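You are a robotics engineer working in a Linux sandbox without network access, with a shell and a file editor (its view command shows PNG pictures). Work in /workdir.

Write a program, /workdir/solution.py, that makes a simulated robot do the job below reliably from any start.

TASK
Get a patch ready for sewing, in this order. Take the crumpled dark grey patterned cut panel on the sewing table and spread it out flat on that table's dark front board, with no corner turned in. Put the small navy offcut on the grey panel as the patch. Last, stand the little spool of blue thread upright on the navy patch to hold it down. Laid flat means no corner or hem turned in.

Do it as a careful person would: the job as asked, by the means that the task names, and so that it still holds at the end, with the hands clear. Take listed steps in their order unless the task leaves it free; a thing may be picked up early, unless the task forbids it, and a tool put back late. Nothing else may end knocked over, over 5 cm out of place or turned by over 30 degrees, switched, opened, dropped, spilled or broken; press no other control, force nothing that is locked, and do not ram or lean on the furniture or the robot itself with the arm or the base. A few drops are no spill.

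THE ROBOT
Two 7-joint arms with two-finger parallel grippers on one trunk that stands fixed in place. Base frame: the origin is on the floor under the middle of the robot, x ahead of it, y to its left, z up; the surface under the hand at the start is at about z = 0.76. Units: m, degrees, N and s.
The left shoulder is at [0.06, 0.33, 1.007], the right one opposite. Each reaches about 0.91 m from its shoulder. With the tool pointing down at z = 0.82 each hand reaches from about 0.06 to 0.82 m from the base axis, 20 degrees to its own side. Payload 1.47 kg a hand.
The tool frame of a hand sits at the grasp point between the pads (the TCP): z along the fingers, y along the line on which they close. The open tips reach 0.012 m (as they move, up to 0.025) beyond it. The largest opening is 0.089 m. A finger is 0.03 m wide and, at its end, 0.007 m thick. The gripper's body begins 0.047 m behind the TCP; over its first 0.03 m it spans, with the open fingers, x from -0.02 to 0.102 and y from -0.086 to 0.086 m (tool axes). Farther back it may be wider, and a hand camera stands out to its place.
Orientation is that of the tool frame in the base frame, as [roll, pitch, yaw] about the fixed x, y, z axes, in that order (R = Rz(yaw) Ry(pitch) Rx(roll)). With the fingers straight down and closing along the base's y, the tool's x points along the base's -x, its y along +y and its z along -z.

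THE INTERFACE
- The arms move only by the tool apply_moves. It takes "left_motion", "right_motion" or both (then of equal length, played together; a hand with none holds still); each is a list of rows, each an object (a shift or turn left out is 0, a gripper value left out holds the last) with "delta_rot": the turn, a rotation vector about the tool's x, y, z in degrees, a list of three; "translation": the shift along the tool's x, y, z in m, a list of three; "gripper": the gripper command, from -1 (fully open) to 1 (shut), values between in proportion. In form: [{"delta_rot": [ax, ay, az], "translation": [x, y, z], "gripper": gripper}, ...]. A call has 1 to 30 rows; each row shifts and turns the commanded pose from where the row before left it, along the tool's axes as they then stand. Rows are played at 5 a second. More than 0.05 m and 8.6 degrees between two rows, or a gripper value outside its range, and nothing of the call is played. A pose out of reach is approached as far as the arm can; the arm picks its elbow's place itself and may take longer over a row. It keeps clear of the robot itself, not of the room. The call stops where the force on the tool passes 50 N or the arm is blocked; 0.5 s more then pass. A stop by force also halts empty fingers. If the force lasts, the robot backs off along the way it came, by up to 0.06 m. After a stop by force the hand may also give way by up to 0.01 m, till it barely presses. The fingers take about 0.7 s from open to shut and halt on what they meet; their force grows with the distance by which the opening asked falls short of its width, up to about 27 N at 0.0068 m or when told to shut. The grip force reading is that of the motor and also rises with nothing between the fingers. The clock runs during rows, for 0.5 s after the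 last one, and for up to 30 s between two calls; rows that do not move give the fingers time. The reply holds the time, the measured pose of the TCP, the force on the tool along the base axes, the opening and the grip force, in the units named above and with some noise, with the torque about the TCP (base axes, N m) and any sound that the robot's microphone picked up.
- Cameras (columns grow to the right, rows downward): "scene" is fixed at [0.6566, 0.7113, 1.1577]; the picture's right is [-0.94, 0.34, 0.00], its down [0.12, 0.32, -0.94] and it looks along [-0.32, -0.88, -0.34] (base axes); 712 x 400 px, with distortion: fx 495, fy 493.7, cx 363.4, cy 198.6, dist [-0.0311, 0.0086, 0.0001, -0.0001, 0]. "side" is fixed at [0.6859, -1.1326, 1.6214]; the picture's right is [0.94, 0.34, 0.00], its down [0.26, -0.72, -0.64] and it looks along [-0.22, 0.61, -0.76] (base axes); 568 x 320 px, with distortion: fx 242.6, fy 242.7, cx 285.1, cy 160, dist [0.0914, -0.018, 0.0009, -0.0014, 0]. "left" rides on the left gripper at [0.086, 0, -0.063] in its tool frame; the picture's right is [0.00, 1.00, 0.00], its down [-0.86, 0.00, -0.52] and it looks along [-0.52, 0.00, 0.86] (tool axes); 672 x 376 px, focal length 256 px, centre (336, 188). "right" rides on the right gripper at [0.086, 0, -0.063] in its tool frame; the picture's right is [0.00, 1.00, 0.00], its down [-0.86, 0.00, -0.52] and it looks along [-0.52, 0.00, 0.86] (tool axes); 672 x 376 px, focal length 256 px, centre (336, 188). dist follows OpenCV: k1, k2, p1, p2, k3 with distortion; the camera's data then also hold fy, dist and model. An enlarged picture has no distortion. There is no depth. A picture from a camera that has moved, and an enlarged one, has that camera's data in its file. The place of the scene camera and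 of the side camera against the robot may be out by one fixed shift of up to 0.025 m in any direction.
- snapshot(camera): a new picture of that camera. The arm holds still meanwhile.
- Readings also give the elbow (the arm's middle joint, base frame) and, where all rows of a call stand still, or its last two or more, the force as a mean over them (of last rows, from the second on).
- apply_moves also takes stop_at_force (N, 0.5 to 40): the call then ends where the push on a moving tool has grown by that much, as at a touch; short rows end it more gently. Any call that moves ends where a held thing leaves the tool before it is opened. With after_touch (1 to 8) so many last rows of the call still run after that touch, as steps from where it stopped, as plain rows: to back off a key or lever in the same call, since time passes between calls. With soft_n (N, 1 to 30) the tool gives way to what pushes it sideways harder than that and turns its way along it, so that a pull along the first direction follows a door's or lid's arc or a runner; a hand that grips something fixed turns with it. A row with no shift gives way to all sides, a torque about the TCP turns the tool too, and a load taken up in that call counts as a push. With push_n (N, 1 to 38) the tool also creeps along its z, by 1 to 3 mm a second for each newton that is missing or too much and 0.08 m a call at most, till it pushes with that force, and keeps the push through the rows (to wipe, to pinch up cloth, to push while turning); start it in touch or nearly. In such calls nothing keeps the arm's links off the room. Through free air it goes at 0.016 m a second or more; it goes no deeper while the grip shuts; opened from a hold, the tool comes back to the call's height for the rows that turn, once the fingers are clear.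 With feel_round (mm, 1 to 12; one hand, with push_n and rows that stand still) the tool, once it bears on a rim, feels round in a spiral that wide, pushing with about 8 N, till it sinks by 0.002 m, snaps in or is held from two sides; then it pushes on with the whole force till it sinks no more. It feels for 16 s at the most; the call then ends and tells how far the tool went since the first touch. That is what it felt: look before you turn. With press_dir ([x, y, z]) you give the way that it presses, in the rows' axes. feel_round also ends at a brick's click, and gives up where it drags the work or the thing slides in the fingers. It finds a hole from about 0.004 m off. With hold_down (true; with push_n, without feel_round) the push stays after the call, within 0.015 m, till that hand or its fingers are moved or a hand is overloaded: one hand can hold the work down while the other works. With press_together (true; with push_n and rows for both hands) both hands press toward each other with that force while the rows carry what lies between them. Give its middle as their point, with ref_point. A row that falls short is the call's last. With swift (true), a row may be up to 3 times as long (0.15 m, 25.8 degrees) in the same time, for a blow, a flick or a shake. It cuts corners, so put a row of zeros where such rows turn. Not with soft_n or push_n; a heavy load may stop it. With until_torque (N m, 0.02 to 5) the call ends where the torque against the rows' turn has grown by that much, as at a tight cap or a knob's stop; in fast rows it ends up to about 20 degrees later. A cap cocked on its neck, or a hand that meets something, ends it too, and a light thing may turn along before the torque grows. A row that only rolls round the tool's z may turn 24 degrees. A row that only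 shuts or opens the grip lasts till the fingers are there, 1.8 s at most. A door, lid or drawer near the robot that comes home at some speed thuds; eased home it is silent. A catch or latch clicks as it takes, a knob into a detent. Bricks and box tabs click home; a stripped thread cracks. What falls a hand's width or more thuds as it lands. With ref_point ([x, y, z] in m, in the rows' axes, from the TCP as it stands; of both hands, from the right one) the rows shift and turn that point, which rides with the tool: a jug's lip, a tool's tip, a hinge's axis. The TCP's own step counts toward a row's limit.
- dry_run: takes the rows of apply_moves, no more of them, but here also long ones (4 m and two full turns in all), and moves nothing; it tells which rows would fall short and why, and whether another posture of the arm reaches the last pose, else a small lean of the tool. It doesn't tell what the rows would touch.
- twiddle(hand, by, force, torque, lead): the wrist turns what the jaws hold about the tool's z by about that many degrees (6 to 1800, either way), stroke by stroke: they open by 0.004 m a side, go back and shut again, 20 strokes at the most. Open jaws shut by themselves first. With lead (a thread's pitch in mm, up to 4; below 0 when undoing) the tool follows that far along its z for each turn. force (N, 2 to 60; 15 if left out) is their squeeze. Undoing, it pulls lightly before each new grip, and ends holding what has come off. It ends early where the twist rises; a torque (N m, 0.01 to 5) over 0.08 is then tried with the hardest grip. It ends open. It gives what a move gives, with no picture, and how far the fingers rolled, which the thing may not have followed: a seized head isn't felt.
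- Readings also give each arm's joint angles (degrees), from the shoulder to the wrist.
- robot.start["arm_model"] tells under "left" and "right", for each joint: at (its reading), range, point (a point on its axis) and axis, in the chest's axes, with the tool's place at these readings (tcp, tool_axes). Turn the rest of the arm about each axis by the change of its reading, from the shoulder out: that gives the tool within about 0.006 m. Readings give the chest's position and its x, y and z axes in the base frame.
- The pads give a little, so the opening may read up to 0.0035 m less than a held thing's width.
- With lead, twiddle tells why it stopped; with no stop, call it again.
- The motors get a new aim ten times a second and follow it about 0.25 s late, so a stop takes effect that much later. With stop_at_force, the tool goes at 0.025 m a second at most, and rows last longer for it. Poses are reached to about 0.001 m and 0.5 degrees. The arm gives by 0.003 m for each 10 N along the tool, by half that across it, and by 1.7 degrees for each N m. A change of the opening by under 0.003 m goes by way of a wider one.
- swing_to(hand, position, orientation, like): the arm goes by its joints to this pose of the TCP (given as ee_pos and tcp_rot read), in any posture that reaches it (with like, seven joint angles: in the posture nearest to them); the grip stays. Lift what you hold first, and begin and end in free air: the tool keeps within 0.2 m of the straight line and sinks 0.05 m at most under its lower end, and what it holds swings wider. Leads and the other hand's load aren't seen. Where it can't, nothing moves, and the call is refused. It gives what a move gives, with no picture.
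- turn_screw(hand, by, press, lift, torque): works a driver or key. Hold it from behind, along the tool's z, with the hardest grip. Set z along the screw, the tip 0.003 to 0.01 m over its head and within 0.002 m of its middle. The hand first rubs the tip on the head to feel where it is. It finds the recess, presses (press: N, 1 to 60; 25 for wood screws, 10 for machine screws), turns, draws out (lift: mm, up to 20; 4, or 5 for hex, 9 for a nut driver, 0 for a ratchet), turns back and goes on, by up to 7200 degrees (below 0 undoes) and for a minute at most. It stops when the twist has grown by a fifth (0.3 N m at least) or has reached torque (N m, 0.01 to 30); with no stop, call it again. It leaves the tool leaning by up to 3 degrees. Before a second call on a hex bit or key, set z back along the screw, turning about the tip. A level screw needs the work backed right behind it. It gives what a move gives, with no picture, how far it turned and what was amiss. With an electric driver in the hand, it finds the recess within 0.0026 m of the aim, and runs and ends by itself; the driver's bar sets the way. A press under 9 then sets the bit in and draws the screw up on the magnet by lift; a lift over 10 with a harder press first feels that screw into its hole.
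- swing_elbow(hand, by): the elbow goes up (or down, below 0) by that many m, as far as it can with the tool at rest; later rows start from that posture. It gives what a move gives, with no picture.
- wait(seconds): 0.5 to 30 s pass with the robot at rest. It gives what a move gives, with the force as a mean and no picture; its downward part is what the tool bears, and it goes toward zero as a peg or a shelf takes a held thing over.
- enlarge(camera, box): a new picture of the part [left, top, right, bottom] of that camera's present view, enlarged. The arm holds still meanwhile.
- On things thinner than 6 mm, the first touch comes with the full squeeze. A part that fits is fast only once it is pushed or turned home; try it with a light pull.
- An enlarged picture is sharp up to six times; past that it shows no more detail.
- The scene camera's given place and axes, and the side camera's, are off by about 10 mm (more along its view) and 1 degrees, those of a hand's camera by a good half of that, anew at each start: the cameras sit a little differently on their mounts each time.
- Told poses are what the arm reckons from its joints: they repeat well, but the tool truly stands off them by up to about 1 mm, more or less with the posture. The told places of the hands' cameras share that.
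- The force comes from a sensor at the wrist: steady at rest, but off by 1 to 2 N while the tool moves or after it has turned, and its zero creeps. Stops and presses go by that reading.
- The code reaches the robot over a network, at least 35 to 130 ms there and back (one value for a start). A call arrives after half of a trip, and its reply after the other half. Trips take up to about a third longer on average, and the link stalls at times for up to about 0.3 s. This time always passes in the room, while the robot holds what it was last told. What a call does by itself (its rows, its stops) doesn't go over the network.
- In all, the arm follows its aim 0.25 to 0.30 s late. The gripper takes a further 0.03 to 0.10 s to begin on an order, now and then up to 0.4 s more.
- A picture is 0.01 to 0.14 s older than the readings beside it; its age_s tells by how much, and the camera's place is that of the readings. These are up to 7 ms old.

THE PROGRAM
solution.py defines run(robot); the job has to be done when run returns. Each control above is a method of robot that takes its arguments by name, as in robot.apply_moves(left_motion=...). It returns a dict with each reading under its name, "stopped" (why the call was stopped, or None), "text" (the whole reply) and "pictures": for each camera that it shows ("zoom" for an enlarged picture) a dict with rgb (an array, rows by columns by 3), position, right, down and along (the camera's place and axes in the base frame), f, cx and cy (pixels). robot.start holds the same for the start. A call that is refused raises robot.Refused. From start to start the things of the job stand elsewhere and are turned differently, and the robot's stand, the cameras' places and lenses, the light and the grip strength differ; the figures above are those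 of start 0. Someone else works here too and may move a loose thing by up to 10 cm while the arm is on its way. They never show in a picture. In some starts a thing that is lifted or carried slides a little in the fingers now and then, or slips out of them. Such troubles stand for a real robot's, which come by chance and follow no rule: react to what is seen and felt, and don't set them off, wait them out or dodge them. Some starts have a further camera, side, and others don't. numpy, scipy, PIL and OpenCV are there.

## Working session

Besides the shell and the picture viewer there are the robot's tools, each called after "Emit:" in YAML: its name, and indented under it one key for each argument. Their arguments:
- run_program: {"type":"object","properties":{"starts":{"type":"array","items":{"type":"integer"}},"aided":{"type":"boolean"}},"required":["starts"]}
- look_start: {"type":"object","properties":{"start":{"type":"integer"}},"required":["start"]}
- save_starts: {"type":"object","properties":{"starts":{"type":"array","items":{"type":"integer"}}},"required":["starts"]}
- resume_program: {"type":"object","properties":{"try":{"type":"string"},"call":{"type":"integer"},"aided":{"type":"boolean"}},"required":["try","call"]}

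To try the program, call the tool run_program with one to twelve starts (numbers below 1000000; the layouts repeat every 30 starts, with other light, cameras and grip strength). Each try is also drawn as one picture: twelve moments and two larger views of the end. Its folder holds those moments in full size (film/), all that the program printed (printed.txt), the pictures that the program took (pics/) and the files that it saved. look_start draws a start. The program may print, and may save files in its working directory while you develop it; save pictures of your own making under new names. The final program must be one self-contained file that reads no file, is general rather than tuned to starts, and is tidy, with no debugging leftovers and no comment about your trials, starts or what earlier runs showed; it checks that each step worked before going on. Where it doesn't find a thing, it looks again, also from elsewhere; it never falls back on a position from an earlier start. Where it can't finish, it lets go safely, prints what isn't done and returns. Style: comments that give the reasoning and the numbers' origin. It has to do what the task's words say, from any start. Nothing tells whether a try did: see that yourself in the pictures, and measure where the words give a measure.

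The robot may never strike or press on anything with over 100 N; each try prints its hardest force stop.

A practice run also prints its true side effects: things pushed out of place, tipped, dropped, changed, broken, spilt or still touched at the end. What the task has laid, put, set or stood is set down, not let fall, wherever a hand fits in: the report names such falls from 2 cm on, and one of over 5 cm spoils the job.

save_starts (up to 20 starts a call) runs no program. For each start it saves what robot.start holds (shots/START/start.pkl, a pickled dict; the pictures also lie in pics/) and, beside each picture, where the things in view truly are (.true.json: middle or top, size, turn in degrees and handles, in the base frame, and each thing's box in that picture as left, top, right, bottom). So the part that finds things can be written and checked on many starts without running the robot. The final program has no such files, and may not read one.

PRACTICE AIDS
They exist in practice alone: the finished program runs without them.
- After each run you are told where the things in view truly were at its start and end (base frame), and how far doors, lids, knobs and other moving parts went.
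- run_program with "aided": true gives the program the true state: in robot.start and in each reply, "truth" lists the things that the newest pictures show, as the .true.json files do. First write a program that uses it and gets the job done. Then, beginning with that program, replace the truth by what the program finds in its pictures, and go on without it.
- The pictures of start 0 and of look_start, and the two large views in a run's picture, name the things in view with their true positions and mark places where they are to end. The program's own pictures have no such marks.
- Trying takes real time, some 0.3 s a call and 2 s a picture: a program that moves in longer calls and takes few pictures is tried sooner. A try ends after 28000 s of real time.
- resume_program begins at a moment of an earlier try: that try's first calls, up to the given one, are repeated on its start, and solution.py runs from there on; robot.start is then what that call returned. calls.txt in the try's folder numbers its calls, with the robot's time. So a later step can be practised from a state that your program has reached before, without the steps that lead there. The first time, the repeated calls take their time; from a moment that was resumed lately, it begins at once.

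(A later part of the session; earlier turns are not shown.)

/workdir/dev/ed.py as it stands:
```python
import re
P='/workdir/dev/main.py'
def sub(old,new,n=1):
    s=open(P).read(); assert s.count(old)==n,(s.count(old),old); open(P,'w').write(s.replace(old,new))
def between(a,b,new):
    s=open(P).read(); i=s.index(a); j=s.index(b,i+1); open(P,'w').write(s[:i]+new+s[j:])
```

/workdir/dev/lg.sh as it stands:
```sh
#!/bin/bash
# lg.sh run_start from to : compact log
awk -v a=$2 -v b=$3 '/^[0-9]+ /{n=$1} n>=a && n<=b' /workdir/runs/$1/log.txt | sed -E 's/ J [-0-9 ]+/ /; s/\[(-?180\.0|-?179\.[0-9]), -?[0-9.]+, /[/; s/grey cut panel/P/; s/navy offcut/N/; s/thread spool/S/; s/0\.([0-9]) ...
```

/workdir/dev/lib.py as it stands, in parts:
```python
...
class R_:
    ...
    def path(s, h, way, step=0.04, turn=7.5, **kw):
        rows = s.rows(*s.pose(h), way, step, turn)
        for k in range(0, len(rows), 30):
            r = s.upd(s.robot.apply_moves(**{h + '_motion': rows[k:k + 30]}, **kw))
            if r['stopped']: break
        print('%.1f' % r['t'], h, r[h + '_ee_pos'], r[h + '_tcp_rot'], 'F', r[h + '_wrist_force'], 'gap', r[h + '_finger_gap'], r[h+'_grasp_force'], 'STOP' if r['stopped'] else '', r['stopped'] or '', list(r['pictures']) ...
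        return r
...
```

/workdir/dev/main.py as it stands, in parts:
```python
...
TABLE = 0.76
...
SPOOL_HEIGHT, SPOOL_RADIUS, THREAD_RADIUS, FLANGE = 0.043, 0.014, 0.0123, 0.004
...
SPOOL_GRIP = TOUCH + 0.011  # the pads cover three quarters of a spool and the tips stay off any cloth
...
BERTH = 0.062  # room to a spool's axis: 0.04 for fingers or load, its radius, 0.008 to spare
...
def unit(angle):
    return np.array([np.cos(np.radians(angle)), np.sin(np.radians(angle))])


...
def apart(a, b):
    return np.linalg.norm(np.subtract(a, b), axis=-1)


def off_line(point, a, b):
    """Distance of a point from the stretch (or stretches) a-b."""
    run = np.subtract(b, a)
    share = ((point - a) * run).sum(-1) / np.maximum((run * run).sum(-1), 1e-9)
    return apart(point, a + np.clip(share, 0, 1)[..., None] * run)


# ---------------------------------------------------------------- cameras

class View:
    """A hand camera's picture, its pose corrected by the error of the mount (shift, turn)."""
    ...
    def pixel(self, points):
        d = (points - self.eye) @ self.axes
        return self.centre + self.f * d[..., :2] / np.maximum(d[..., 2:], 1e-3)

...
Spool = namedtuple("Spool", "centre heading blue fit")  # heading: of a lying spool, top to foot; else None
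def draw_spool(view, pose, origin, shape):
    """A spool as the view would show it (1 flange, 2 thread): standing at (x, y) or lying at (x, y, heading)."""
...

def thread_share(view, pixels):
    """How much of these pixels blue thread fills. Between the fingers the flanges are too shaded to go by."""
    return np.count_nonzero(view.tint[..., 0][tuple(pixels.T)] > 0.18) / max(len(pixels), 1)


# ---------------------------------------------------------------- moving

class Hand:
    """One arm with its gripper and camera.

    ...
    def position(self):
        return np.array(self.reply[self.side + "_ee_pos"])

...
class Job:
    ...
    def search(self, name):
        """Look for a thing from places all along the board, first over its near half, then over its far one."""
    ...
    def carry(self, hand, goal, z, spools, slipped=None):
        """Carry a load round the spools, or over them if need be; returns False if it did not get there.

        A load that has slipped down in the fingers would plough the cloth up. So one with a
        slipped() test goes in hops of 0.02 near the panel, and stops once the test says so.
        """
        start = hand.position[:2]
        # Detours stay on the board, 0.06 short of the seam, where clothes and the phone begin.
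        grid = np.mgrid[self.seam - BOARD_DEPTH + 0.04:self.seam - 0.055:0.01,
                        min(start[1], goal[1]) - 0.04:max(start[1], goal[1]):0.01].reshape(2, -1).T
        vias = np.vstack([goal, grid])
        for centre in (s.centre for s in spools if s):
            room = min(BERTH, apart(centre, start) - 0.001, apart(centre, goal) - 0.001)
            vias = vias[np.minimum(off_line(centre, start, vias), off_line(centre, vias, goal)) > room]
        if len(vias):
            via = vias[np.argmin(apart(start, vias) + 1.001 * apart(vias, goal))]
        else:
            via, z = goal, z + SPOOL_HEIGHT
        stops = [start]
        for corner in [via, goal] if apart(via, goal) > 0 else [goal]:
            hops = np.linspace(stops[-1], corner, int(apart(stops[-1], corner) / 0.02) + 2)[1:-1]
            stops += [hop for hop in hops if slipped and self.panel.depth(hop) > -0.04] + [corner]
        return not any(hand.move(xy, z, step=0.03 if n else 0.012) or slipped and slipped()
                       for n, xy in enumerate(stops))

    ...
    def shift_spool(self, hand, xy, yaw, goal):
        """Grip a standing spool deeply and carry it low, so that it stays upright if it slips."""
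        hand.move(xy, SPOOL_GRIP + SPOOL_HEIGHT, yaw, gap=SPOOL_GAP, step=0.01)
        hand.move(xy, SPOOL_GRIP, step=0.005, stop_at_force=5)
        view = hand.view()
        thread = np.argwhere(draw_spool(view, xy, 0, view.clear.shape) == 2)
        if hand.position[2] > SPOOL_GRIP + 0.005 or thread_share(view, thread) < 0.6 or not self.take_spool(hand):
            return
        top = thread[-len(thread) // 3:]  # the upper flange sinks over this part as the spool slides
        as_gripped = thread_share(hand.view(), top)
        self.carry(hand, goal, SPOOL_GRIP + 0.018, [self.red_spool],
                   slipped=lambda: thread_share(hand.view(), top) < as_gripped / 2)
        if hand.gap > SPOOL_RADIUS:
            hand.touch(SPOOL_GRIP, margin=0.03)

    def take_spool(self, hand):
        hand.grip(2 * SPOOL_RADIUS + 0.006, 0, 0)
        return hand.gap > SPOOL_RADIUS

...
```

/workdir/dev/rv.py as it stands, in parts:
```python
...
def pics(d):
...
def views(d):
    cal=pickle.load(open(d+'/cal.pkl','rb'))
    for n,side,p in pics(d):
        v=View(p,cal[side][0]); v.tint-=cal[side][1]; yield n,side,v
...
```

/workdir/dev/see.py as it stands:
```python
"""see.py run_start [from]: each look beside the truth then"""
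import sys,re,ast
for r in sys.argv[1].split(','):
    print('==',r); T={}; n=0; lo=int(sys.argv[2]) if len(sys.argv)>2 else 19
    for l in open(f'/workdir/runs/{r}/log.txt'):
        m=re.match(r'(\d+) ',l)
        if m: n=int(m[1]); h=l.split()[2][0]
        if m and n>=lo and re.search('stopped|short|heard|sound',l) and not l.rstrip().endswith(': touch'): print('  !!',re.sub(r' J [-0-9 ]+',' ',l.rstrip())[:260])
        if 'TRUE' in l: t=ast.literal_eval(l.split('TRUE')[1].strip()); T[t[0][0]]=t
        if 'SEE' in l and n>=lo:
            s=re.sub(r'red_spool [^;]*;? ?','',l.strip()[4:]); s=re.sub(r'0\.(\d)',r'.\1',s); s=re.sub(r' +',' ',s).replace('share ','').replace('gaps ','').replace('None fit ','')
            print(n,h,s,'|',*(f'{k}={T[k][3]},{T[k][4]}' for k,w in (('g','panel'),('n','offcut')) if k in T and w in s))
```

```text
truly, at the start (base frame, m): grey cut panel middle [0.582, 0.131, 0.769], its own corners [[0.505, 0.182, 0.76], [0.5, 0.08, 0.76], [0.653, 0.084, 0.76], [0.665, 0.165, 0.761]], 59% lying open; dark front board top [0.355, -0.41, 0.76], turned -90.0 degrees; navy offcut middle [0.38, -0.292, 0.761], its own corners [[0.341, -0.264, 0.76], [0.349, -0.323, 0.761], [0.418, -0.321, 0.76], [0.41, -0.263, 0.767]], 100% lying open; thread spool middle [0.368, -0.223, 0.781], turned -114.0 degrees; left needle tension knob middle [0.608, -0.453, 1.031], turned to 90.0 degrees (shut 0.0, open 180.0); middle needle tension knob middle [0.608, -0.475, 0.979], turned to 90.0 degrees (shut 0.0, open 180.0); oil filler lid middle [0.686, -0.335, 1.058], turned to -0.0 degrees (shut 0.0, open 110.0); right needle tension knob middle [0.614, -0.495, 0.936], turned to 90.0 degrees (shut 0.0, open 180.0); phone middle [0.605, -0.274, 0.818], turned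 90.0 degrees; spreader tension knob middle [0.613, -0.508, 0.889], turned to 90.0 degrees (shut 0.0, open 180.0); looper cover door middle [0.626, -0.396, 0.812], turned to -0.0 degrees (shut 0.0, open 80.0); foot pressure knob middle [0.702, -0.199, 1.074], turned to 90.0 degrees (shut 0.0, open 180.0); looper tension knob middle [0.604, -0.515, 0.851], turned to 90.0 degrees (shut 0.0, open 180.0); thread spool middle [0.305, -0.225, 0.781], turned -90.0 degrees; folded steel cover middle [0.593, -0.378, 0.764], turned -90.0 degrees; needle bar middle [0.688, -0.202, 0.883], slid to 0.0 (shut 0.0, open 0.018)
truly, at the end (base frame, m): grey cut panel middle [0.341, 0.057, 0.761], its own corners [[0.254, 0.129, 0.76], [0.26, -0.017, 0.762], [0.426, -0.015, 0.763], [0.42, 0.129, 0.76]], 100% lying open; dark front board top [0.355, -0.41, 0.76], turned -90.0 degrees; navy offcut middle [0.338, 0.049, 0.762], its own corners [[0.299, 0.077, 0.764], [0.307, 0.018, 0.763], [0.376, 0.022, 0.762], [0.369, 0.079, 0.764]], 100% lying open; thread spool middle [0.338, 0.049, 0.783], turned -114.0 degrees; phone connector middle [0.553, 0.201, 0.763], turned -89.0 degrees; pair of shorts middle [0.64, -0.014, 0.773], its own corners (two of the hem, then the upper outer ends) [[0.462, 0.099, 0.762], [0.475, -0.155, 0.763], [0.81, -0.078, 0.792], [0.812, 0.074, 0.778]], the middle of its top edge [0.807, -0.004, 0.768], 68% lying open; thread spool middle [0.305, -0.225, 0.781], turned -90.0 degrees; large thread cone middle [0.687, 0.302, 1.004], turned -90.0 degrees; red cut panel middle [0.621, 0.396, 0.77], its own corners [[0.538, 0.44, 0.76], [0.552, 0.272, 0.76], [0.689, 0.362, 0.796], [0.701, 0.495, 0.76]], 54% lying open; small printed cut panel middle [0.685, 0.059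, 0.767], its own corners [[0.605, 0.129, 0.764], [0.602, 0.006, 0.76], [0.755, 0.014, 0.761], [0.758, 0.136, 0.773]], 64% lying open; charging cable middle [0.709, 0.197, 0.796]; foot pressure knob middle [0.702, -0.199, 1.074], turned to 90.0 degrees (shut 0.0, open 180.0); presser foot middle [0.697, -0.202, 0.853], slid to -0.0 (shut 0.0, open 0.008); phone middle [0.605, -0.274, 0.818], turned 90.0 degrees; mottled offcut middle [0.704, 0.312, 0.772], its own corners [[0.639, 0.345, 0.76], [0.637, 0.276, 0.766], [0.757, 0.276, 0.795], [0.759, 0.372, 0.762]], 54% lying open
truly, parts that move: left needle tension knob turns from 0 (shut) to 180 (open) degrees: 90 at the start, 90 to 90 on the way, 90 at the end; middle needle tension knob turns from 0 (shut) to 180 (open) degrees: 90 at the start, 90 to 90 on the way, 90 at the end; oil filler lid turns from 0 (shut) to 110 (open) degrees: -0 at the start, -0 to -0 on the way, -0 at the end; right needle tension knob turns from 0 (shut) to 180 (open) degrees: 90 at the start, 90 to 90 on the way, 90 at the end; spreader tension knob turns from 0 (shut) to 180 (open) degrees: 90 at the start, 90 to 90 on the way, 90 at the end; looper cover door turns from 0 (shut) to 80 (open) degrees: -0 at the start, -0 to -0 on the way, -0 at the end; foot pressure knob turns from 0 (shut) to 180 (open) degrees: 90 at the start, 90 to 90 on the way, 90 at the end; looper tension knob turns from 0 (shut) to 180 (open) degrees: 90 at the start, 90 to 90 on the way, 90 at the end
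Done: the panel lies flat on the board, the patch on it, and the spool stands on the patch.

start 1028: the program ran to its end; ended at 129 s after 97 calls; force stops 0; side effects: none; picture: runs/020_start1028/film.png
truly, at the start (base frame, m): grey cut panel middle [0.632, 0.131, 0.769], its own corners [[0.555, 0.182, 0.76], [0.55, 0.08, 0.76], [0.703, 0.084, 0.76], [0.715, 0.165, 0.761]], 59% lying open; dark front board top [0.405, -0.41, 0.76], turned -90.0 degrees; navy offcut middle [0.43, -0.292, 0.761], its own corners [[0.391, -0.264, 0.76], [0.399, -0.323, 0.761], [0.468, -0.321, 0.76], [0.46, -0.263, 0.767]], 100% lying open; thread spool middle [0.34, -0.117, 0.781], turned -11.0 degrees; phone connector middle [0.603, 0.201, 0.763], turned -90.0 degrees; thread spool middle [0.355, -0.174, 0.781], turned -90.0 degrees; left needle tension knob middle [0.658, -0.453, 1.031], turned to 90.0 degrees (shut 0.0, open 180.0); large thread cone middle [0.737, 0.302, 1.004], turned -90.0 degrees; oil filler lid middle [0.736, -0.335, 1.058], turned to -0.0 degrees (shut 0.0, open 110.0); pair of shorts middle [0.69, -0.014, 0.773], its own corners (two of the hem, then the upper outer ends) [[0.513, 0.1, 0.762], [0.525, -0.155, 0.763], [0.86, -0.078, 0.792], [0.862, 0.074, 0.778]], the middle of its top edge [0.857, -0.004, 0.768], 67% lying open; middle needle tension knob middle [0.658, -0.475, 0.979], turned to 90.0 degrees (shut 0.0, open 180.0); foot pressure knob middle [0.752, -0.199, 1.074], turned to 90.0 degrees (shut 0.0, open 180.0); small printed cut panel middle [0.735, 0.057, 0.768], its own corners [[0.666, 0.111, 0.791], [0.652, 0.006, 0.76], [0.805, 0.014, 0.761], [0.806, 0.137, 0.773]], 60% lying open; phone middle [0.655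, -0.274, 0.818], turned 90.0 degrees; charging cable middle [0.758, 0.2, 0.799]; right needle tension knob middle [0.664, -0.495, 0.936], turned to 90.0 degrees (shut 0.0, open 180.0)
truly, at the end (base frame, m): grey cut panel middle [0.383, 0.068, 0.761], its own corners [[0.292, 0.135, 0.76], [0.306, -0.009, 0.762], [0.471, 0.001, 0.763], [0.457, 0.145, 0.76]], 100% lying open; dark front board top [0.405, -0.41, 0.76], turned -90.0 degrees; navy offcut middle [0.385, 0.067, 0.762], its own corners [[0.346, 0.095, 0.762], [0.353, 0.037, 0.764], [0.423, 0.039, 0.762], [0.416, 0.098, 0.762]], 100% lying open; thread spool middle [0.383, 0.069, 0.783], turned -14.0 degrees; phone connector middle [0.603, 0.201, 0.763], turned -89.0 degrees; thread spool middle [0.355, -0.174, 0.781], turned -90.0 degrees; pair of shorts middle [0.69, -0.014, 0.773], its own corners (two of the hem, then the upper outer ends) [[0.512, 0.099, 0.762], [0.525, -0.155, 0.763], [0.86, -0.078, 0.792], [0.862, 0.074, 0.778]], the middle of its top edge [0.857, -0.004, 0.768], 68% lying open; small printed cut panel middle [0.735, 0.059, 0.767], its own corners [[0.655, 0.129, 0.762], [0.652, 0.006, 0.76], [0.805, 0.014, 0.761], [0.809, 0.136, 0.774]], 64% lying open; large thread cone middle [0.737, 0.302, 1.004], turned -90.0 degrees; charging cable middle [0.759, 0.197, 0.796]; red cut panel middle [0.671, 0.396, 0.77], its own corners [[0.588, 0.44, 0.76], [0.602, 0.272, 0.76], [0.739, 0.361, 0.796], [0.751, 0.495, 0.76]], 54% lying open; needle bar middle [0.738, -0.202, 0.883], slid to 0.0 (shut 0.0, open 0.018); narrow printed cut panel middle [0.781, -0.041, 0.77], its own corners [[0.703, 0.032, 0.769], [0.73, -0.112, 0.785], [0.855, -0.089, 0.791], [0.832, 0.017, 0.783]], 57% lying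 open; foot pressure knob middle [0.752, -0.199, 1.074], turned to 90.0 degrees (shut 0.0, open 180.0); presser foot middle [0.747, -0.202, 0.853], slid to -0.0 (shut 0.0, open 0.008); phone middle [0.655, -0.274, 0.818], turned 90.0 degrees
truly, parts that move: left needle tension knob turns from 0 (shut) to 180 (open) degrees: 90 at the start, 90 to 90 on the way, 90 at the end; oil filler lid turns from 0 (shut) to 110 (open) degrees: -0 at the start, -0 to -0 on the way, -0 at the end; middle needle tension knob turns from 0 (shut) to 180 (open) degrees: 90 at the start, 90 to 90 on the way, 90 at the end; foot pressure knob turns from 0 (shut) to 180 (open) degrees: 90 at the start, 90 to 90 on the way, 90 at the end; right needle tension knob turns from 0 (shut) to 180 (open) degrees: 90 at the start, 90 to 90 on the way, 90 at the end; spreader tension knob turns from 0 (shut) to 180 (open) degrees: 90 at the start, 90 to 90 on the way, 90 at the end; looper cover door turns from 0 (shut) to 80 (open) degrees: -0 at the start, -0 to -0 on the way, -0 at the end; looper tension knob turns from 0 (shut) to 180 (open) degrees: 90 at the start, 90 to 90 on the way, 90 at the end
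Done: the panel lies flat on the board, the patch on it, and the spool stands on the patch.

start 1046: the program ran to its end; ended at 142 s after 94 calls; force stops 0; side effects: none; picture: runs/020_start1046/film.png
truly, at the start (base frame, m): grey cut panel middle [0.682, 0.131, 0.769], its own corners [[0.605, 0.182, 0.76], [0.6, 0.08, 0.76], [0.753, 0.084, 0.76], [0.765, 0.165, 0.761]], 59% lying open; dark front board top [0.455, -0.41, 0.76], turned -90.0 degrees; navy offcut middle [0.48, -0.292, 0.761], its own corners [[0.441, -0.264, 0.76], [0.449, -0.323, 0.761], [0.518, -0.321, 0.76], [0.51, -0.263, 0.767]], 100% lying open; thread spool middle [0.384, -0.327, 0.781], turned 141.0 degrees; thread spool middle [0.405, -0.269, 0.781], turned -90.0 degrees; left needle tension knob middle [0.708, -0.453, 1.031], turned to 90.0 degrees (shut 0.0, open 180.0); middle needle tension knob middle [0.708, -0.475, 0.979], turned to 90.0 degrees (shut 0.0, open 180.0); right needle tension knob middle [0.714, -0.495, 0.936], turned to 90.0 degrees (shut 0.0, open 180.0); oil filler lid middle [0.786, -0.335, 1.058], turned to -0.0 degrees (shut 0.0, open 110.0); spreader tension knob middle [0.713, -0.508, 0.889], turned to 90.0 degrees (shut 0.0, open 180.0); phone middle [0.705, -0.274, 0.818], turned 90.0 degrees; looper tension knob middle [0.704, -0.515, 0.851], turned to 90.0 degrees (shut 0.0, open 180.0); phone connector middle [0.653, 0.201, 0.763], turned -90.0 degrees; foot pressure knob middle [0.802, -0.199, 1.074], turned to 90.0 degrees (shut 0.0, open 180.0); looper cover door middle [0.726, -0.396, 0.812], turned to -0.0 degrees (shut 0.0, open 80.0); folded steel cover middle [0.693, -0.378, 0.764], turned -90.0 degrees
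truly, at the end (base frame, m): grey cut panel middle [0.441, 0.072, 0.761], its own corners [[0.347, 0.135, 0.76], [0.368, -0.01, 0.763], [0.532, 0.009, 0.763], [0.512, 0.152, 0.76]], 100% lying open; dark front board top [0.455, -0.41, 0.76], turned -90.0 degrees; navy offcut middle [0.44, 0.072, 0.762], its own corners [[0.397, 0.093, 0.762], [0.415, 0.036, 0.762], [0.483, 0.053, 0.761], [0.464, 0.109, 0.763]], 100% lying open; thread spool middle [0.438, 0.073, 0.783], turned 148.0 degrees; phone connector middle [0.653, 0.201, 0.763], turned -89.0 degrees; pair of shorts middle [0.74, -0.014, 0.773], its own corners (two of the hem, then the upper outer ends) [[0.562, 0.099, 0.762], [0.576, -0.155, 0.763], [0.91, -0.078, 0.792], [0.912, 0.074, 0.778]], the middle of its top edge [0.907, -0.004, 0.768], 68% lying open; small printed cut panel middle [0.785, 0.059, 0.767], its own corners [[0.705, 0.129, 0.763], [0.702, 0.006, 0.76], [0.855, 0.014, 0.761], [0.858, 0.136, 0.774]], 64% lying open; large thread cone middle [0.787, 0.302, 1.004], turned -90.0 degrees; thread spool middle [0.405, -0.269, 0.781], turned -90.0 degrees; charging cable middle [0.809, 0.197, 0.796]; narrow printed cut panel middle [0.831, -0.041, 0.77], its own corners [[0.753, 0.032, 0.769], [0.78, -0.112, 0.785], [0.905, -0.088, 0.791], [0.882, 0.018, 0.783]], 57% lying open; foot pressure knob middle [0.802, -0.199, 1.074], turned to 90.0 degrees (shut 0.0, open 180.0); presser foot middle [0.797, -0.201, 0.853], slid to -0.0 (shut 0.0, open 0.008); phone middle [0.705, -0.274, 0.818], turned 90.0 degrees
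truly, parts that move: left needle tension knob turns from 0 (shut) to 180 (open) degrees: 90 at the start, 90 to 90 on the way, 90 at the end; middle needle tension knob turns from 0 (shut) to 180 (open) degrees: 90 at the start, 90 to 90 on the way, 90 at the end; right needle tension knob turns from 0 (shut) to 180 (open) degrees: 90 at the start, 90 to 90 on the way, 90 at the end; oil filler lid turns from 0 (shut) to 110 (open) degrees: -0 at the start, -0 to -0 on the way, -0 at the end; spreader tension knob turns from 0 (shut) to 180 (open) degrees: 90 at the start, 90 to 90 on the way, 90 at the end; looper tension knob turns from 0 (shut) to 180 (open) degrees: 90 at the start, 90 to 90 on the way, 90 at the end; foot pressure knob turns from 0 (shut) to 180 (open) degrees: 90 at the start, 90 to 90 on the way, 90 at the end; looper cover door turns from 0 (shut) to 80 (open) degrees: -0 at the start, -0 to -0 on the way, -0 at the end
Done: the panel lies flat on the board, the patch on it, and the spool stands on the patch.

start 1037: the program ran to its end; ended at 136 s after 92 calls; force stops 0; side effects: none; picture: runs/020_start1037/film.png
truly, at the start (base frame, m): grey cut panel middle [0.682, 0.081, 0.769], its own corners [[0.605, 0.132, 0.76], [0.6, 0.03, 0.76], [0.753, 0.034, 0.76], [0.765, 0.115, 0.761]], 59% lying open; dark front board top [0.455, -0.46, 0.76], turned -90.0 degrees; navy offcut middle [0.48, -0.342, 0.761], its own corners [[0.441, -0.314, 0.76], [0.449, -0.373, 0.761], [0.518, -0.371, 0.76], [0.51, -0.313, 0.767]], 100% lying open; thread spool middle [0.57, -0.411, 0.781], turned 8.0 degrees; thread spool middle [0.504, -0.41, 0.781], turned -90.0 degrees; left needle tension knob middle [0.708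, -0.503, 1.031], turned to 90.0 degrees (shut 0.0, open 180.0); middle needle tension knob middle [0.708, -0.525, 0.979], turned to 90.0 degrees (shut 0.0, open 180.0); right needle tension knob middle [0.714, -0.545, 0.936], turned to 90.0 degrees (shut 0.0, open 180.0); spreader tension knob middle [0.713, -0.558, 0.889], turned to 90.0 degrees (shut 0.0, open 180.0); looper tension knob middle [0.704, -0.566, 0.851], turned to 90.0 degrees (shut 0.0, open 180.0); looper cover door middle [0.726, -0.446, 0.812], turned to -0.0 degrees (shut 0.0, open 80.0); phone middle [0.705, -0.324, 0.818], turned 90.0 degrees; folded steel cover middle [0.693, -0.428, 0.764], turned -90.0 degrees; oil filler lid middle [0.786, -0.385, 1.058], turned to -0.0 degrees (shut 0.0, open 110.0); needle bar middle [0.788, -0.252, 0.883], slid to 0.0 (shut 0.0, open 0.018); phone connector middle [0.653, 0.151, 0.763], turned -90.0 degrees
truly, at the end (base frame, m): grey cut panel middle [0.438, 0.021, 0.761], its own corners [[0.345, 0.085, 0.76], [0.363, -0.059, 0.762], [0.528, -0.043, 0.763], [0.51, 0.1, 0.76]], 100% lying open; dark front board top [0.455, -0.46, 0.76], turned -90.0 degrees; navy offcut middle [0.44, 0.026, 0.762], its own corners [[0.399, 0.049, 0.763], [0.413, -0.009, 0.764], [0.481, 0.003, 0.761], [0.467, 0.06, 0.763]], 100% lying open; thread spool middle [0.438, 0.022, 0.783], turned 6.0 degrees; phone connector middle [0.653, 0.151, 0.763], turned -89.0 degrees; pair of shorts middle [0.74, -0.064, 0.773], its own corners (two of the hem, then the upper outer ends) [[0.562, 0.049, 0.762], [0.575, -0.205, 0.763], [0.91, -0.128, 0.792], [0.912, 0.024, 0.778]], the middle of its top edge [0.907, -0.054, 0.768], 68% lying open; small printed cut panel middle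 [0.785, 0.009, 0.767], its own corners [[0.705, 0.079, 0.763], [0.702, -0.044, 0.76], [0.855, -0.036, 0.761], [0.858, 0.086, 0.773]], 64% lying open; large thread cone middle [0.787, 0.252, 1.004], turned -90.0 degrees; charging cable middle [0.809, 0.147, 0.796]; needle bar middle [0.788, -0.252, 0.883], slid to 0.0 (shut 0.0, open 0.018); narrow printed cut panel middle [0.831, -0.091, 0.77], its own corners [[0.753, -0.018, 0.769], [0.78, -0.162, 0.785], [0.905, -0.139, 0.791], [0.882, -0.033, 0.783]], 57% lying open; foot pressure knob middle [0.802, -0.249, 1.074], turned to 90.0 degrees (shut 0.0, open 180.0); presser foot middle [0.797, -0.252, 0.853], slid to -0.0 (shut 0.0, open 0.008); phone middle [0.705, -0.324, 0.818], turned 90.0 degrees
truly, parts that move: left needle tension knob turns from 0 (shut) to 180 (open) degrees: 90 at the start, 90 to 90 on the way, 90 at the end; middle needle tension knob turns from 0 (shut) to 180 (open) degrees: 90 at the start, 90 to 90 on the way, 90 at the end; right needle tension knob turns from 0 (shut) to 180 (open) degrees: 90 at the start, 90 to 90 on the way, 90 at the end; spreader tension knob turns from 0 (shut) to 180 (open) degrees: 90 at the start, 90 to 90 on the way, 90 at the end; looper tension knob turns from 0 (shut) to 180 (open) degrees: 90 at the start, 90 to 90 on the way, 90 at the end; looper cover door turns from 0 (shut) to 80 (open) degrees: -0 at the start, -0 to -0 on the way, -0 at the end; oil filler lid turns from 0 (shut) to 110 (open) degrees: -0 at the start, -0 to -0 on the way, -0 at the end; needle bar slides from 0 (shut) to 18 (open) mm: 0 at the start, 0 to 0 on the way, 0 at the end
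Done: the panel lies flat on the board, the patch on it, and the spool stands on the patch.

start 1049: the program ran to its end; ended at 125 s after 92 calls; force stops 0; side effects: none; picture: runs/020_start1049/film.png
truly, at the start (base frame, m): grey cut panel middle [0.632, 0.181, 0.769], its own corners [[0.555, 0.232, 0.76], [0.55, 0.13, 0.76], [0.703, 0.134, 0.76], [0.715, 0.215, 0.761]], 59% lying open; dark front board top [0.405, -0.36, 0.76], turned -90.0 degrees; navy offcut middle [0.43, -0.242, 0.761], its own corners [[0.391, -0.214, 0.76], [0.399, -0.273, 0.761], [0.468, -0.271, 0.76], [0.46, -0.213, 0.767]], 100% lying open; thread spool middle [0.275, -0.271, 0.781], turned -150.0 degrees; left needle tension knob middle [0.658, -0.403, 1.031], turned to 90.0 degrees (shut 0.0, open 180.0); middle needle tension knob middle [0.658, -0.425, 0.979], turned to 90.0 degrees (shut 0.0, open 180.0); oil filler lid middle [0.736, -0.285, 1.058], turned to -0.0 degrees (shut 0.0, open 110.0); right needle tension knob middle [0.664, -0.445, 0.936], turned to 90.0 degrees (shut 0.0, open 180.0); foot pressure knob middle [0.752, -0.149, 1.074], turned to 90.0 degrees (shut 0.0, open 180.0); phone middle [0.655, -0.224, 0.818], turned 90.0 degrees; thread spool middle [0.355, -0.48, 0.781], turned -90.0 degrees; spreader tension knob middle [0.663, -0.458, 0.889], turned to 90.0 degrees (shut 0.0, open 180.0); looper cover door middle [0.676, -0.346, 0.812], turned to -0.0 degrees (shut 0.0, open 80.0); needle bar middle [0.738, -0.152, 0.883], slid to 0.0 (shut 0.0, open 0.018); looper tension knob middle [0.654, -0.466, 0.851], turned to 90.0 degrees (shut 0.0, open 180.0); phone connector middle [0.603, 0.251, 0.763], turned -90.0 degrees
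truly, at the end (base frame, m): grey cut panel middle [0.384, 0.119, 0.761], its own corners [[0.29, 0.183, 0.761], [0.311, 0.038, 0.762], [0.475, 0.056, 0.763], [0.454, 0.199, 0.76]], 100% lying open; dark front board top [0.405, -0.36, 0.76], turned -90.0 degrees; navy offcut middle [0.388, 0.118, 0.762], its own corners [[0.348, 0.144, 0.764], [0.358, 0.086, 0.762], [0.427, 0.091, 0.761], [0.417, 0.15, 0.762]], 100% lying open; thread spool middle [0.387, 0.116, 0.783], turned -151.0 degrees; phone connector middle [0.603, 0.251, 0.763], turned -89.0 degrees; pair of shorts middle [0.69, 0.036, 0.773], its own corners (two of the hem, then the upper outer ends) [[0.51, 0.148, 0.762], [0.526, -0.105, 0.763], [0.86, -0.028, 0.792], [0.862, 0.124, 0.778]], the middle of its top edge [0.857, 0.046, 0.768], 68% lying open; small printed cut panel middle [0.735, 0.109, 0.767], its own corners [[0.655, 0.179, 0.762], [0.652, 0.056, 0.76], [0.805, 0.064, 0.761], [0.809, 0.186, 0.774]], 64% lying open; large thread cone middle [0.737, 0.352, 1.004], turned -90.0 degrees; charging cable middle [0.759, 0.247, 0.796]; red cut panel middle [0.671, 0.446, 0.77], its own corners [[0.588, 0.49, 0.76], [0.602, 0.322, 0.76], [0.739, 0.411, 0.796], [0.751, 0.545, 0.76]], 54% lying open; needle bar middle [0.738, -0.152, 0.883], slid to 0.0 (shut 0.0, open 0.018); narrow printed cut panel middle [0.781, 0.009, 0.77], its own corners [[0.703, 0.082, 0.769], [0.73, -0.062, 0.785], [0.855, -0.039, 0.791], [0.832, 0.067, 0.783]], 57% lying open; foot pressure knob middle [0.752, -0.149, 1.074], turned to 90.0 degrees (shut 0.0, open 180.0); presser foot middle [0.747, -0.152, 0.853], slid to -0.0 (shut 0.0, open 0.008)
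truly, parts that move: left needle tension knob turns from 0 (shut) to 180 (open) degrees: 90 at the start, 90 to 90 on the way, 90 at the end; middle needle tension knob turns from 0 (shut) to 180 (open) degrees: 90 at the start, 90 to 90 on the way, 90 at the end; oil filler lid turns from 0 (shut) to 110 (open) degrees: -0 at the start, -0 to -0 on the way, -0 at the end; right needle tension knob turns from 0 (shut) to 180 (open) degrees: 90 at the start, 90 to 90 on the way, 90 at the end; foot pressure knob turns from 0 (shut) to 180 (open) degrees: 90 at the start, 90 to 90 on the way, 90 at the end; spreader tension knob turns from 0 (shut) to 180 (open) degrees: 90 at the start, 90 to 90 on the way, 90 at the end; looper cover door turns from 0 (shut) to 80 (open) degrees: -0 at the start, -0 to -0 on the way, -0 at the end; needle bar slides from 0 (shut) to 18 (open) mm: 0 at the start, 0 to 0 on the way, 0 at the end
Done: the panel lies flat on the board, the patch on it, and the spool stands on the patch.
```

```bash
cd /workdir && cp dev/main.py dev/main_020.py; python3 dev/see.py 020_start1039 70 | sed -E 's/(offcut|panel) \[[^;|]*[;|]//g' | head -14 | cut -c1-150; dev/lg.sh 020_start1039 86 112 140 | sed -E 's/(offcut|panel) \[[^;]*;//g'
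```

```text
== 020_start1039
76 r   spool [ .4427 -.1117] .94 |
78 r spool [ .3977 -.1788] .93 |
80 r  |
82 r  spool [ .3921 -.1868] .96 |
89 r  spool [ .3923 -.1862] .94 |
91 r  |
93 r  spool [ .3921 -.1864] .96 |
100 r  spool [ .3922 -.1866] .97 |
102 r spool [ .3933 -.1873] .83 |
108 r  spool [ .3918 -.1868] .97 |
110 r  |
112 r  spool [ .3918 -.1864] .95 |
119 r  spool [ .3922 -.1864] .97 |
86 snapshot right
87 132.6 r [.3917,-.1873,.8594] [15.0] F .1 gap .0516 .2 
88 134.7 r [.4221,-.188,.95] [179.8] F -.2 gap .0888 .1 
89 snapshot right
   SEE  red_spool [ .3554 -.1675] None fit .96; spool [ .3923 -.1862] None fit .94
90 136.9 r [.3917,-.1859,.8599] [16.0] F .1 gap .0888 .1 
91 snapshot right
   SEE red_spool [ .3567 -.1683] None fit .92
92 139.3 r [.4233,-.1852,.95] [-179.9] F -.5 gap .0888 .0 
93 snapshot right
   SEE  red_spool [ .3555 -.1679] None fit .96; spool [ .3921 -.1864] None fit .96
94 141.7 r [.3916,-.1867,.8601] [159.8] F .1 gap .0888 .2 
95 143.1 r [.3918,-.1864,.8387] [16.3] F .5 gap .0516 .1 
96 145.8 r [.3917,-.1861,.7967] [16.2] F -.2 gap .0516 .0 {'stop_at_force': 5} 
97 snapshot right
98 147.5 r [.3917,-.1861,.8602] [16.2] F -.5 gap .0516 .0 
99 149.1 r [.4219,-.1863,.9492] [18.0] F -.3 gap .0888 .1 
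100 snapshot right
   SEE  red_spool [ .3557 -.1686] None fit .96; spool [ .3922 -.1866] None fit .97
101 151.7 r [.3922,-.187,.8608] [159.9] F -.7 gap .0888 .1 
102 snapshot right
   SEE red_spool [ .3564 -.1683] None fit .90; spool [ .3933 -.1873] None fit .83
103 153.8 r [.3934,-.1869,.8383] [15.1] F .0 gap .0516 .1 
104 156.4 r [.3939,-.1872,.7958] [15.1] F .1 gap .0516 .1 {'stop_at_force': 5} 
105 snapshot right
106 158.2 r [.3935,-.1875,.86] [15.1] F -.3 gap .0516 .0 
107 16.2 r [.4242,-.188,.95] [18.0] F -.3 gap .0888 .1 
108 snapshot right
   SEE  red_spool [ .3555 -.1682] None fit .97; spool [ .3918 -.1868] None fit .97
109 162.9 r [.392,-.1859,.8597] [15.0] F .0 gap .0888 .1 
110 snapshot right
   SEE red_spool [ .3563 -.1689] None fit .93
111 165.4 r [.4211,-.187,.9504] [-179.9] F -.3 gap .0888 .2 
112 snapshot right
   SEE  red_spool [ .3555 -.1684] None fit .96; spool [ .3918 -.1864] None fit .95
```

```bash
cd /workdir && python3 dev/rv.py 020:1039:78,80,86,97,102,105
```

```text
(no output)
```

View /tmp/m.png

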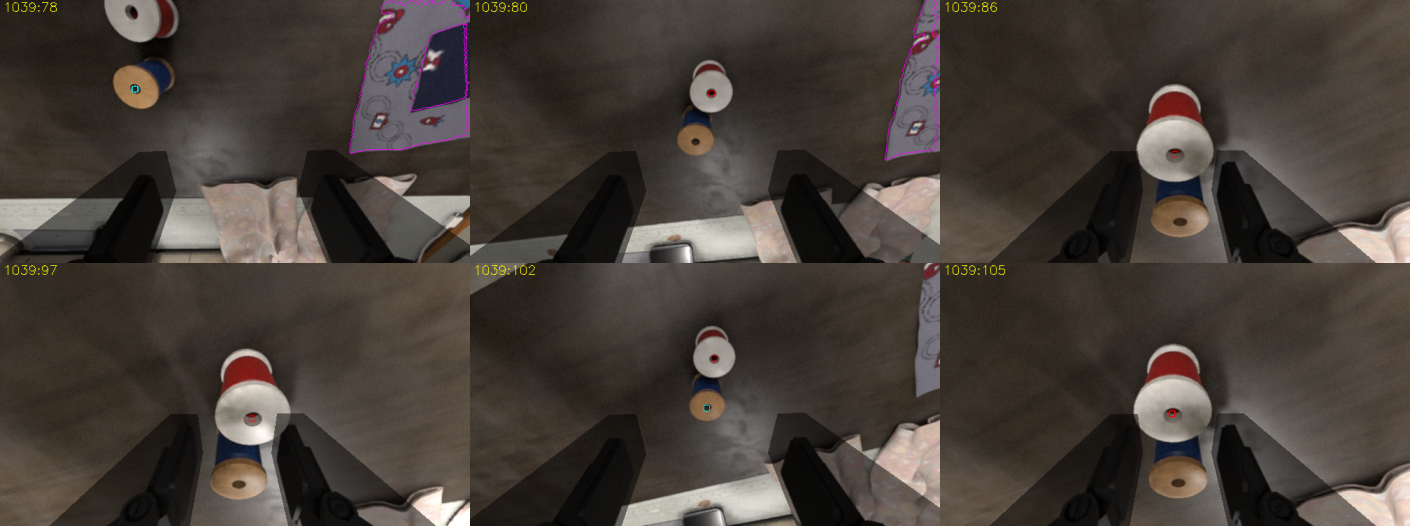

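```bash
cd /workdir && cat > dev/t8.py <<'EOF'
import sys; sys.path.insert(0,'/workdir/dev')
from rv import *
R=[]
for d in sorted(glob.glob('/workdir/runs/0[12][05689]_start*')):
    if not os.path.exists(d+'/cal.pkl') or d[14:17]=='010': continue
    L=[l for l in open(d+'/log.txt') if re.match(r'\d+ ',l)]; C={}
    for a,b in zip(L,L[1:]):
        if "'stop_at_force': 5" in a and 'snapshot' in b: C[int(b.split()[0])]=np.array(eval(re.search(r'\[.*?\]',a)[0])[:2])
    if not C: continue
    cal=pickle.load(open(d+'/cal.pkl','rb')); k=0
    for n,side,p in pics(d):
        if n in C and k<3:
            k+=1; v=View(p,cal[side][0]); v.tint-=cal[side][1]; r=[]
            for dx in (0,.012,-.012,.03):
                disc=C[n]+(dx,0)+np.vstack([q*unit(np.arange(0,360,15)).T for q in (.006,.009,.012)])
                b=cv2.remap(v.tint[...,0],v.pixel(np.insert(disc,2,TABLE+SPOOL_HEIGHT,axis=1))[None].astype(np.float32),None,cv2.INTER_LINEAR)
                r+=[(b<-.22).mean()]
                if dx==0: m=np.median(b)
            R.append((round(r[0],2),round(float(m),2),np.round(r[1:],2).tolist(),d[14:],n))
R.sort(); print(len(R)); [print(*r) for r in R[:8]]; print('median blue range',min(r[1] for r in R),max(r[1] for r in R)); print('offset shares max',np.max([r[2] for r in R],0),'median',np.median([r[2] for r in R],0))
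EOF
python3 dev/t8.py
```

```text
46
0.0 0.03 [0.0, 0.0, 0.01] 019_start13 164
0.47 -0.21 [0.12, 0.61, 0.03] 018_start23 199
0.47 -0.2 [0.12, 0.62, 0.0] 020_start1026 82
0.49 -0.2 [0.14, 0.61, 0.06] 019_start5 201
0.5 -0.22 [0.15, 0.64, 0.04] 019_start5 141
0.53 -0.24 [0.18, 0.64, 0.0] 019_start13 103
0.54 -0.23 [0.21, 0.54, 0.0] 015_start19 79
0.56 -0.26 [0.17, 0.56, 0.01] 018_start23 144
median blue range -0.44 0.03
offset shares max [0.6 0.7 0.1] median [0.2 0.6 0. ]
```

```bash
cd /workdir && cat > /tmp/p.py <<'EOF'
import sys; sys.path.insert(0,'/workdir/dev')
from ed import *
between('def thread_share(','# ------------------------------------------------------------','''def thread_share(view, pixels):
    """How much of these pixels blue thread fills; a mere sliver is given the benefit of the doubt.

    Between the fingers the flanges are too shaded to go by.
    """
    return (np.count_nonzero(view.tint[..., 0][tuple(pixels.T)] > 0.18) + 100) / (len(pixels) + 100)


''')
sub('''        if hand.position[2] > SPOOL_GRIP + 0.005 or thread_share(view, thread) < 0.6 or not self.take_spool(hand):
            return
        top = thread[-len(thread) // 3:]  # the upper flange sinks over this part as the spool slides
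''','''        top = thread[-len(thread) // 3:]  # the upper flange sinks over this part as the spool slides
        if self.red_spool and off_line(self.red_spool.centre, xy, view.eye[:2]) < 2 * SPOOL_RADIUS:
            hidden = ndimage.binary_dilation(draw_spool(view, self.red_spool.centre, 0, view.clear.shape), iterations=5)
            thread = thread[~hidden[tuple(thread.T)]]
        # The fingers shut only if they got all the way down and the spool is seen between them.
        if hand.position[2] > SPOOL_GRIP + 0.005 or thread_share(view, thread) < 0.6 or not self.take_spool(hand):
            return
''')
sub('''            room = min(BERTH, apart(centre, start) - 0.001, apart(centre, goal) - 0.001)
            vias = vias[np.minimum(off_line(centre, start, vias), off_line(centre, vias, goal)) > room]
''','''            for end in (start, goal):  # from an end that is closer than the berth, the way leads no closer
                vias = vias[off_line(centre, end, vias) > min(BERTH, apart(centre, end) - 0.001)]
''')
EOF
python3 /tmp/p.py; awk 'length>120' dev/main.py; cat > /tmp/d.py <<'EOF'
import sys; sys.path.insert(0,'/workdir/dev')
from rv import *
for n,side,view in views('/workdir/runs/020_start1039'):
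    if n in (86,97,105):
        xy=np.array({86:[.3917,-.1873],97:[.3917,-.1861],105:[.3939,-.1872]}[n]); red=np.array([.356,-.168])
        t=np.argwhere(draw_spool(view,xy,0,view.clear.shape)==2); h=ndimage.binary_dilation(draw_spool(view,red,0,view.clear.shape),iterations=5); u=t[~h[tuple(t.T)]]
        print(n,len(t),round(thread_share(view,t),2),len(u),round(thread_share(view,u),2))
# paths from a start close to the red spool
class H:
    def __init__(s,p): s.position=np.append(p,.8); s.P=[]
    def move(s,xy,z,**k): s.P.append(np.append(xy,z).round(3).tolist())
j=Job.__new__(Job); j.seam=.555
for a in range(0,360,45):
    h=H(red+.04*unit(a)); j.carry(h,np.array([.39,.07]),.814,[Spool(red,None,False,1)]); P=np.array(h.P)[:,:2]
    print(a,h.P[1],[round(float(off_line(red,p,q)),3) for p,q in zip(P,P[1:])])
EOF
python3 /tmp/d.py
```

```text
86 3397 0.37 1190 0.97
97 3316 0.4 1233 0.96
105 3420 0.43 1451 0.94
0 [0.39, 0.07, 0.814] [0.04]
45 [0.39, 0.07, 0.814] [0.04]
90 [0.39, 0.07, 0.814] [0.04]
135 [0.39, 0.07, 0.814] [0.04]
180 [0.335, -0.078, 0.814] [0.039, 0.092]
225 [0.295, -0.146, 0.814] [0.039, 0.065]
270 [0.425, -0.198, 0.814] [0.04, 0.065]
315 [0.425, -0.136, 0.814] [0.039, 0.076]
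```

```bash
cd /workdir && cat dev/main.py dev/log.py > solution.py; python3 -c "import solution"; cp dev/main.py dev/main_021.py
```

```text
(no output)
```

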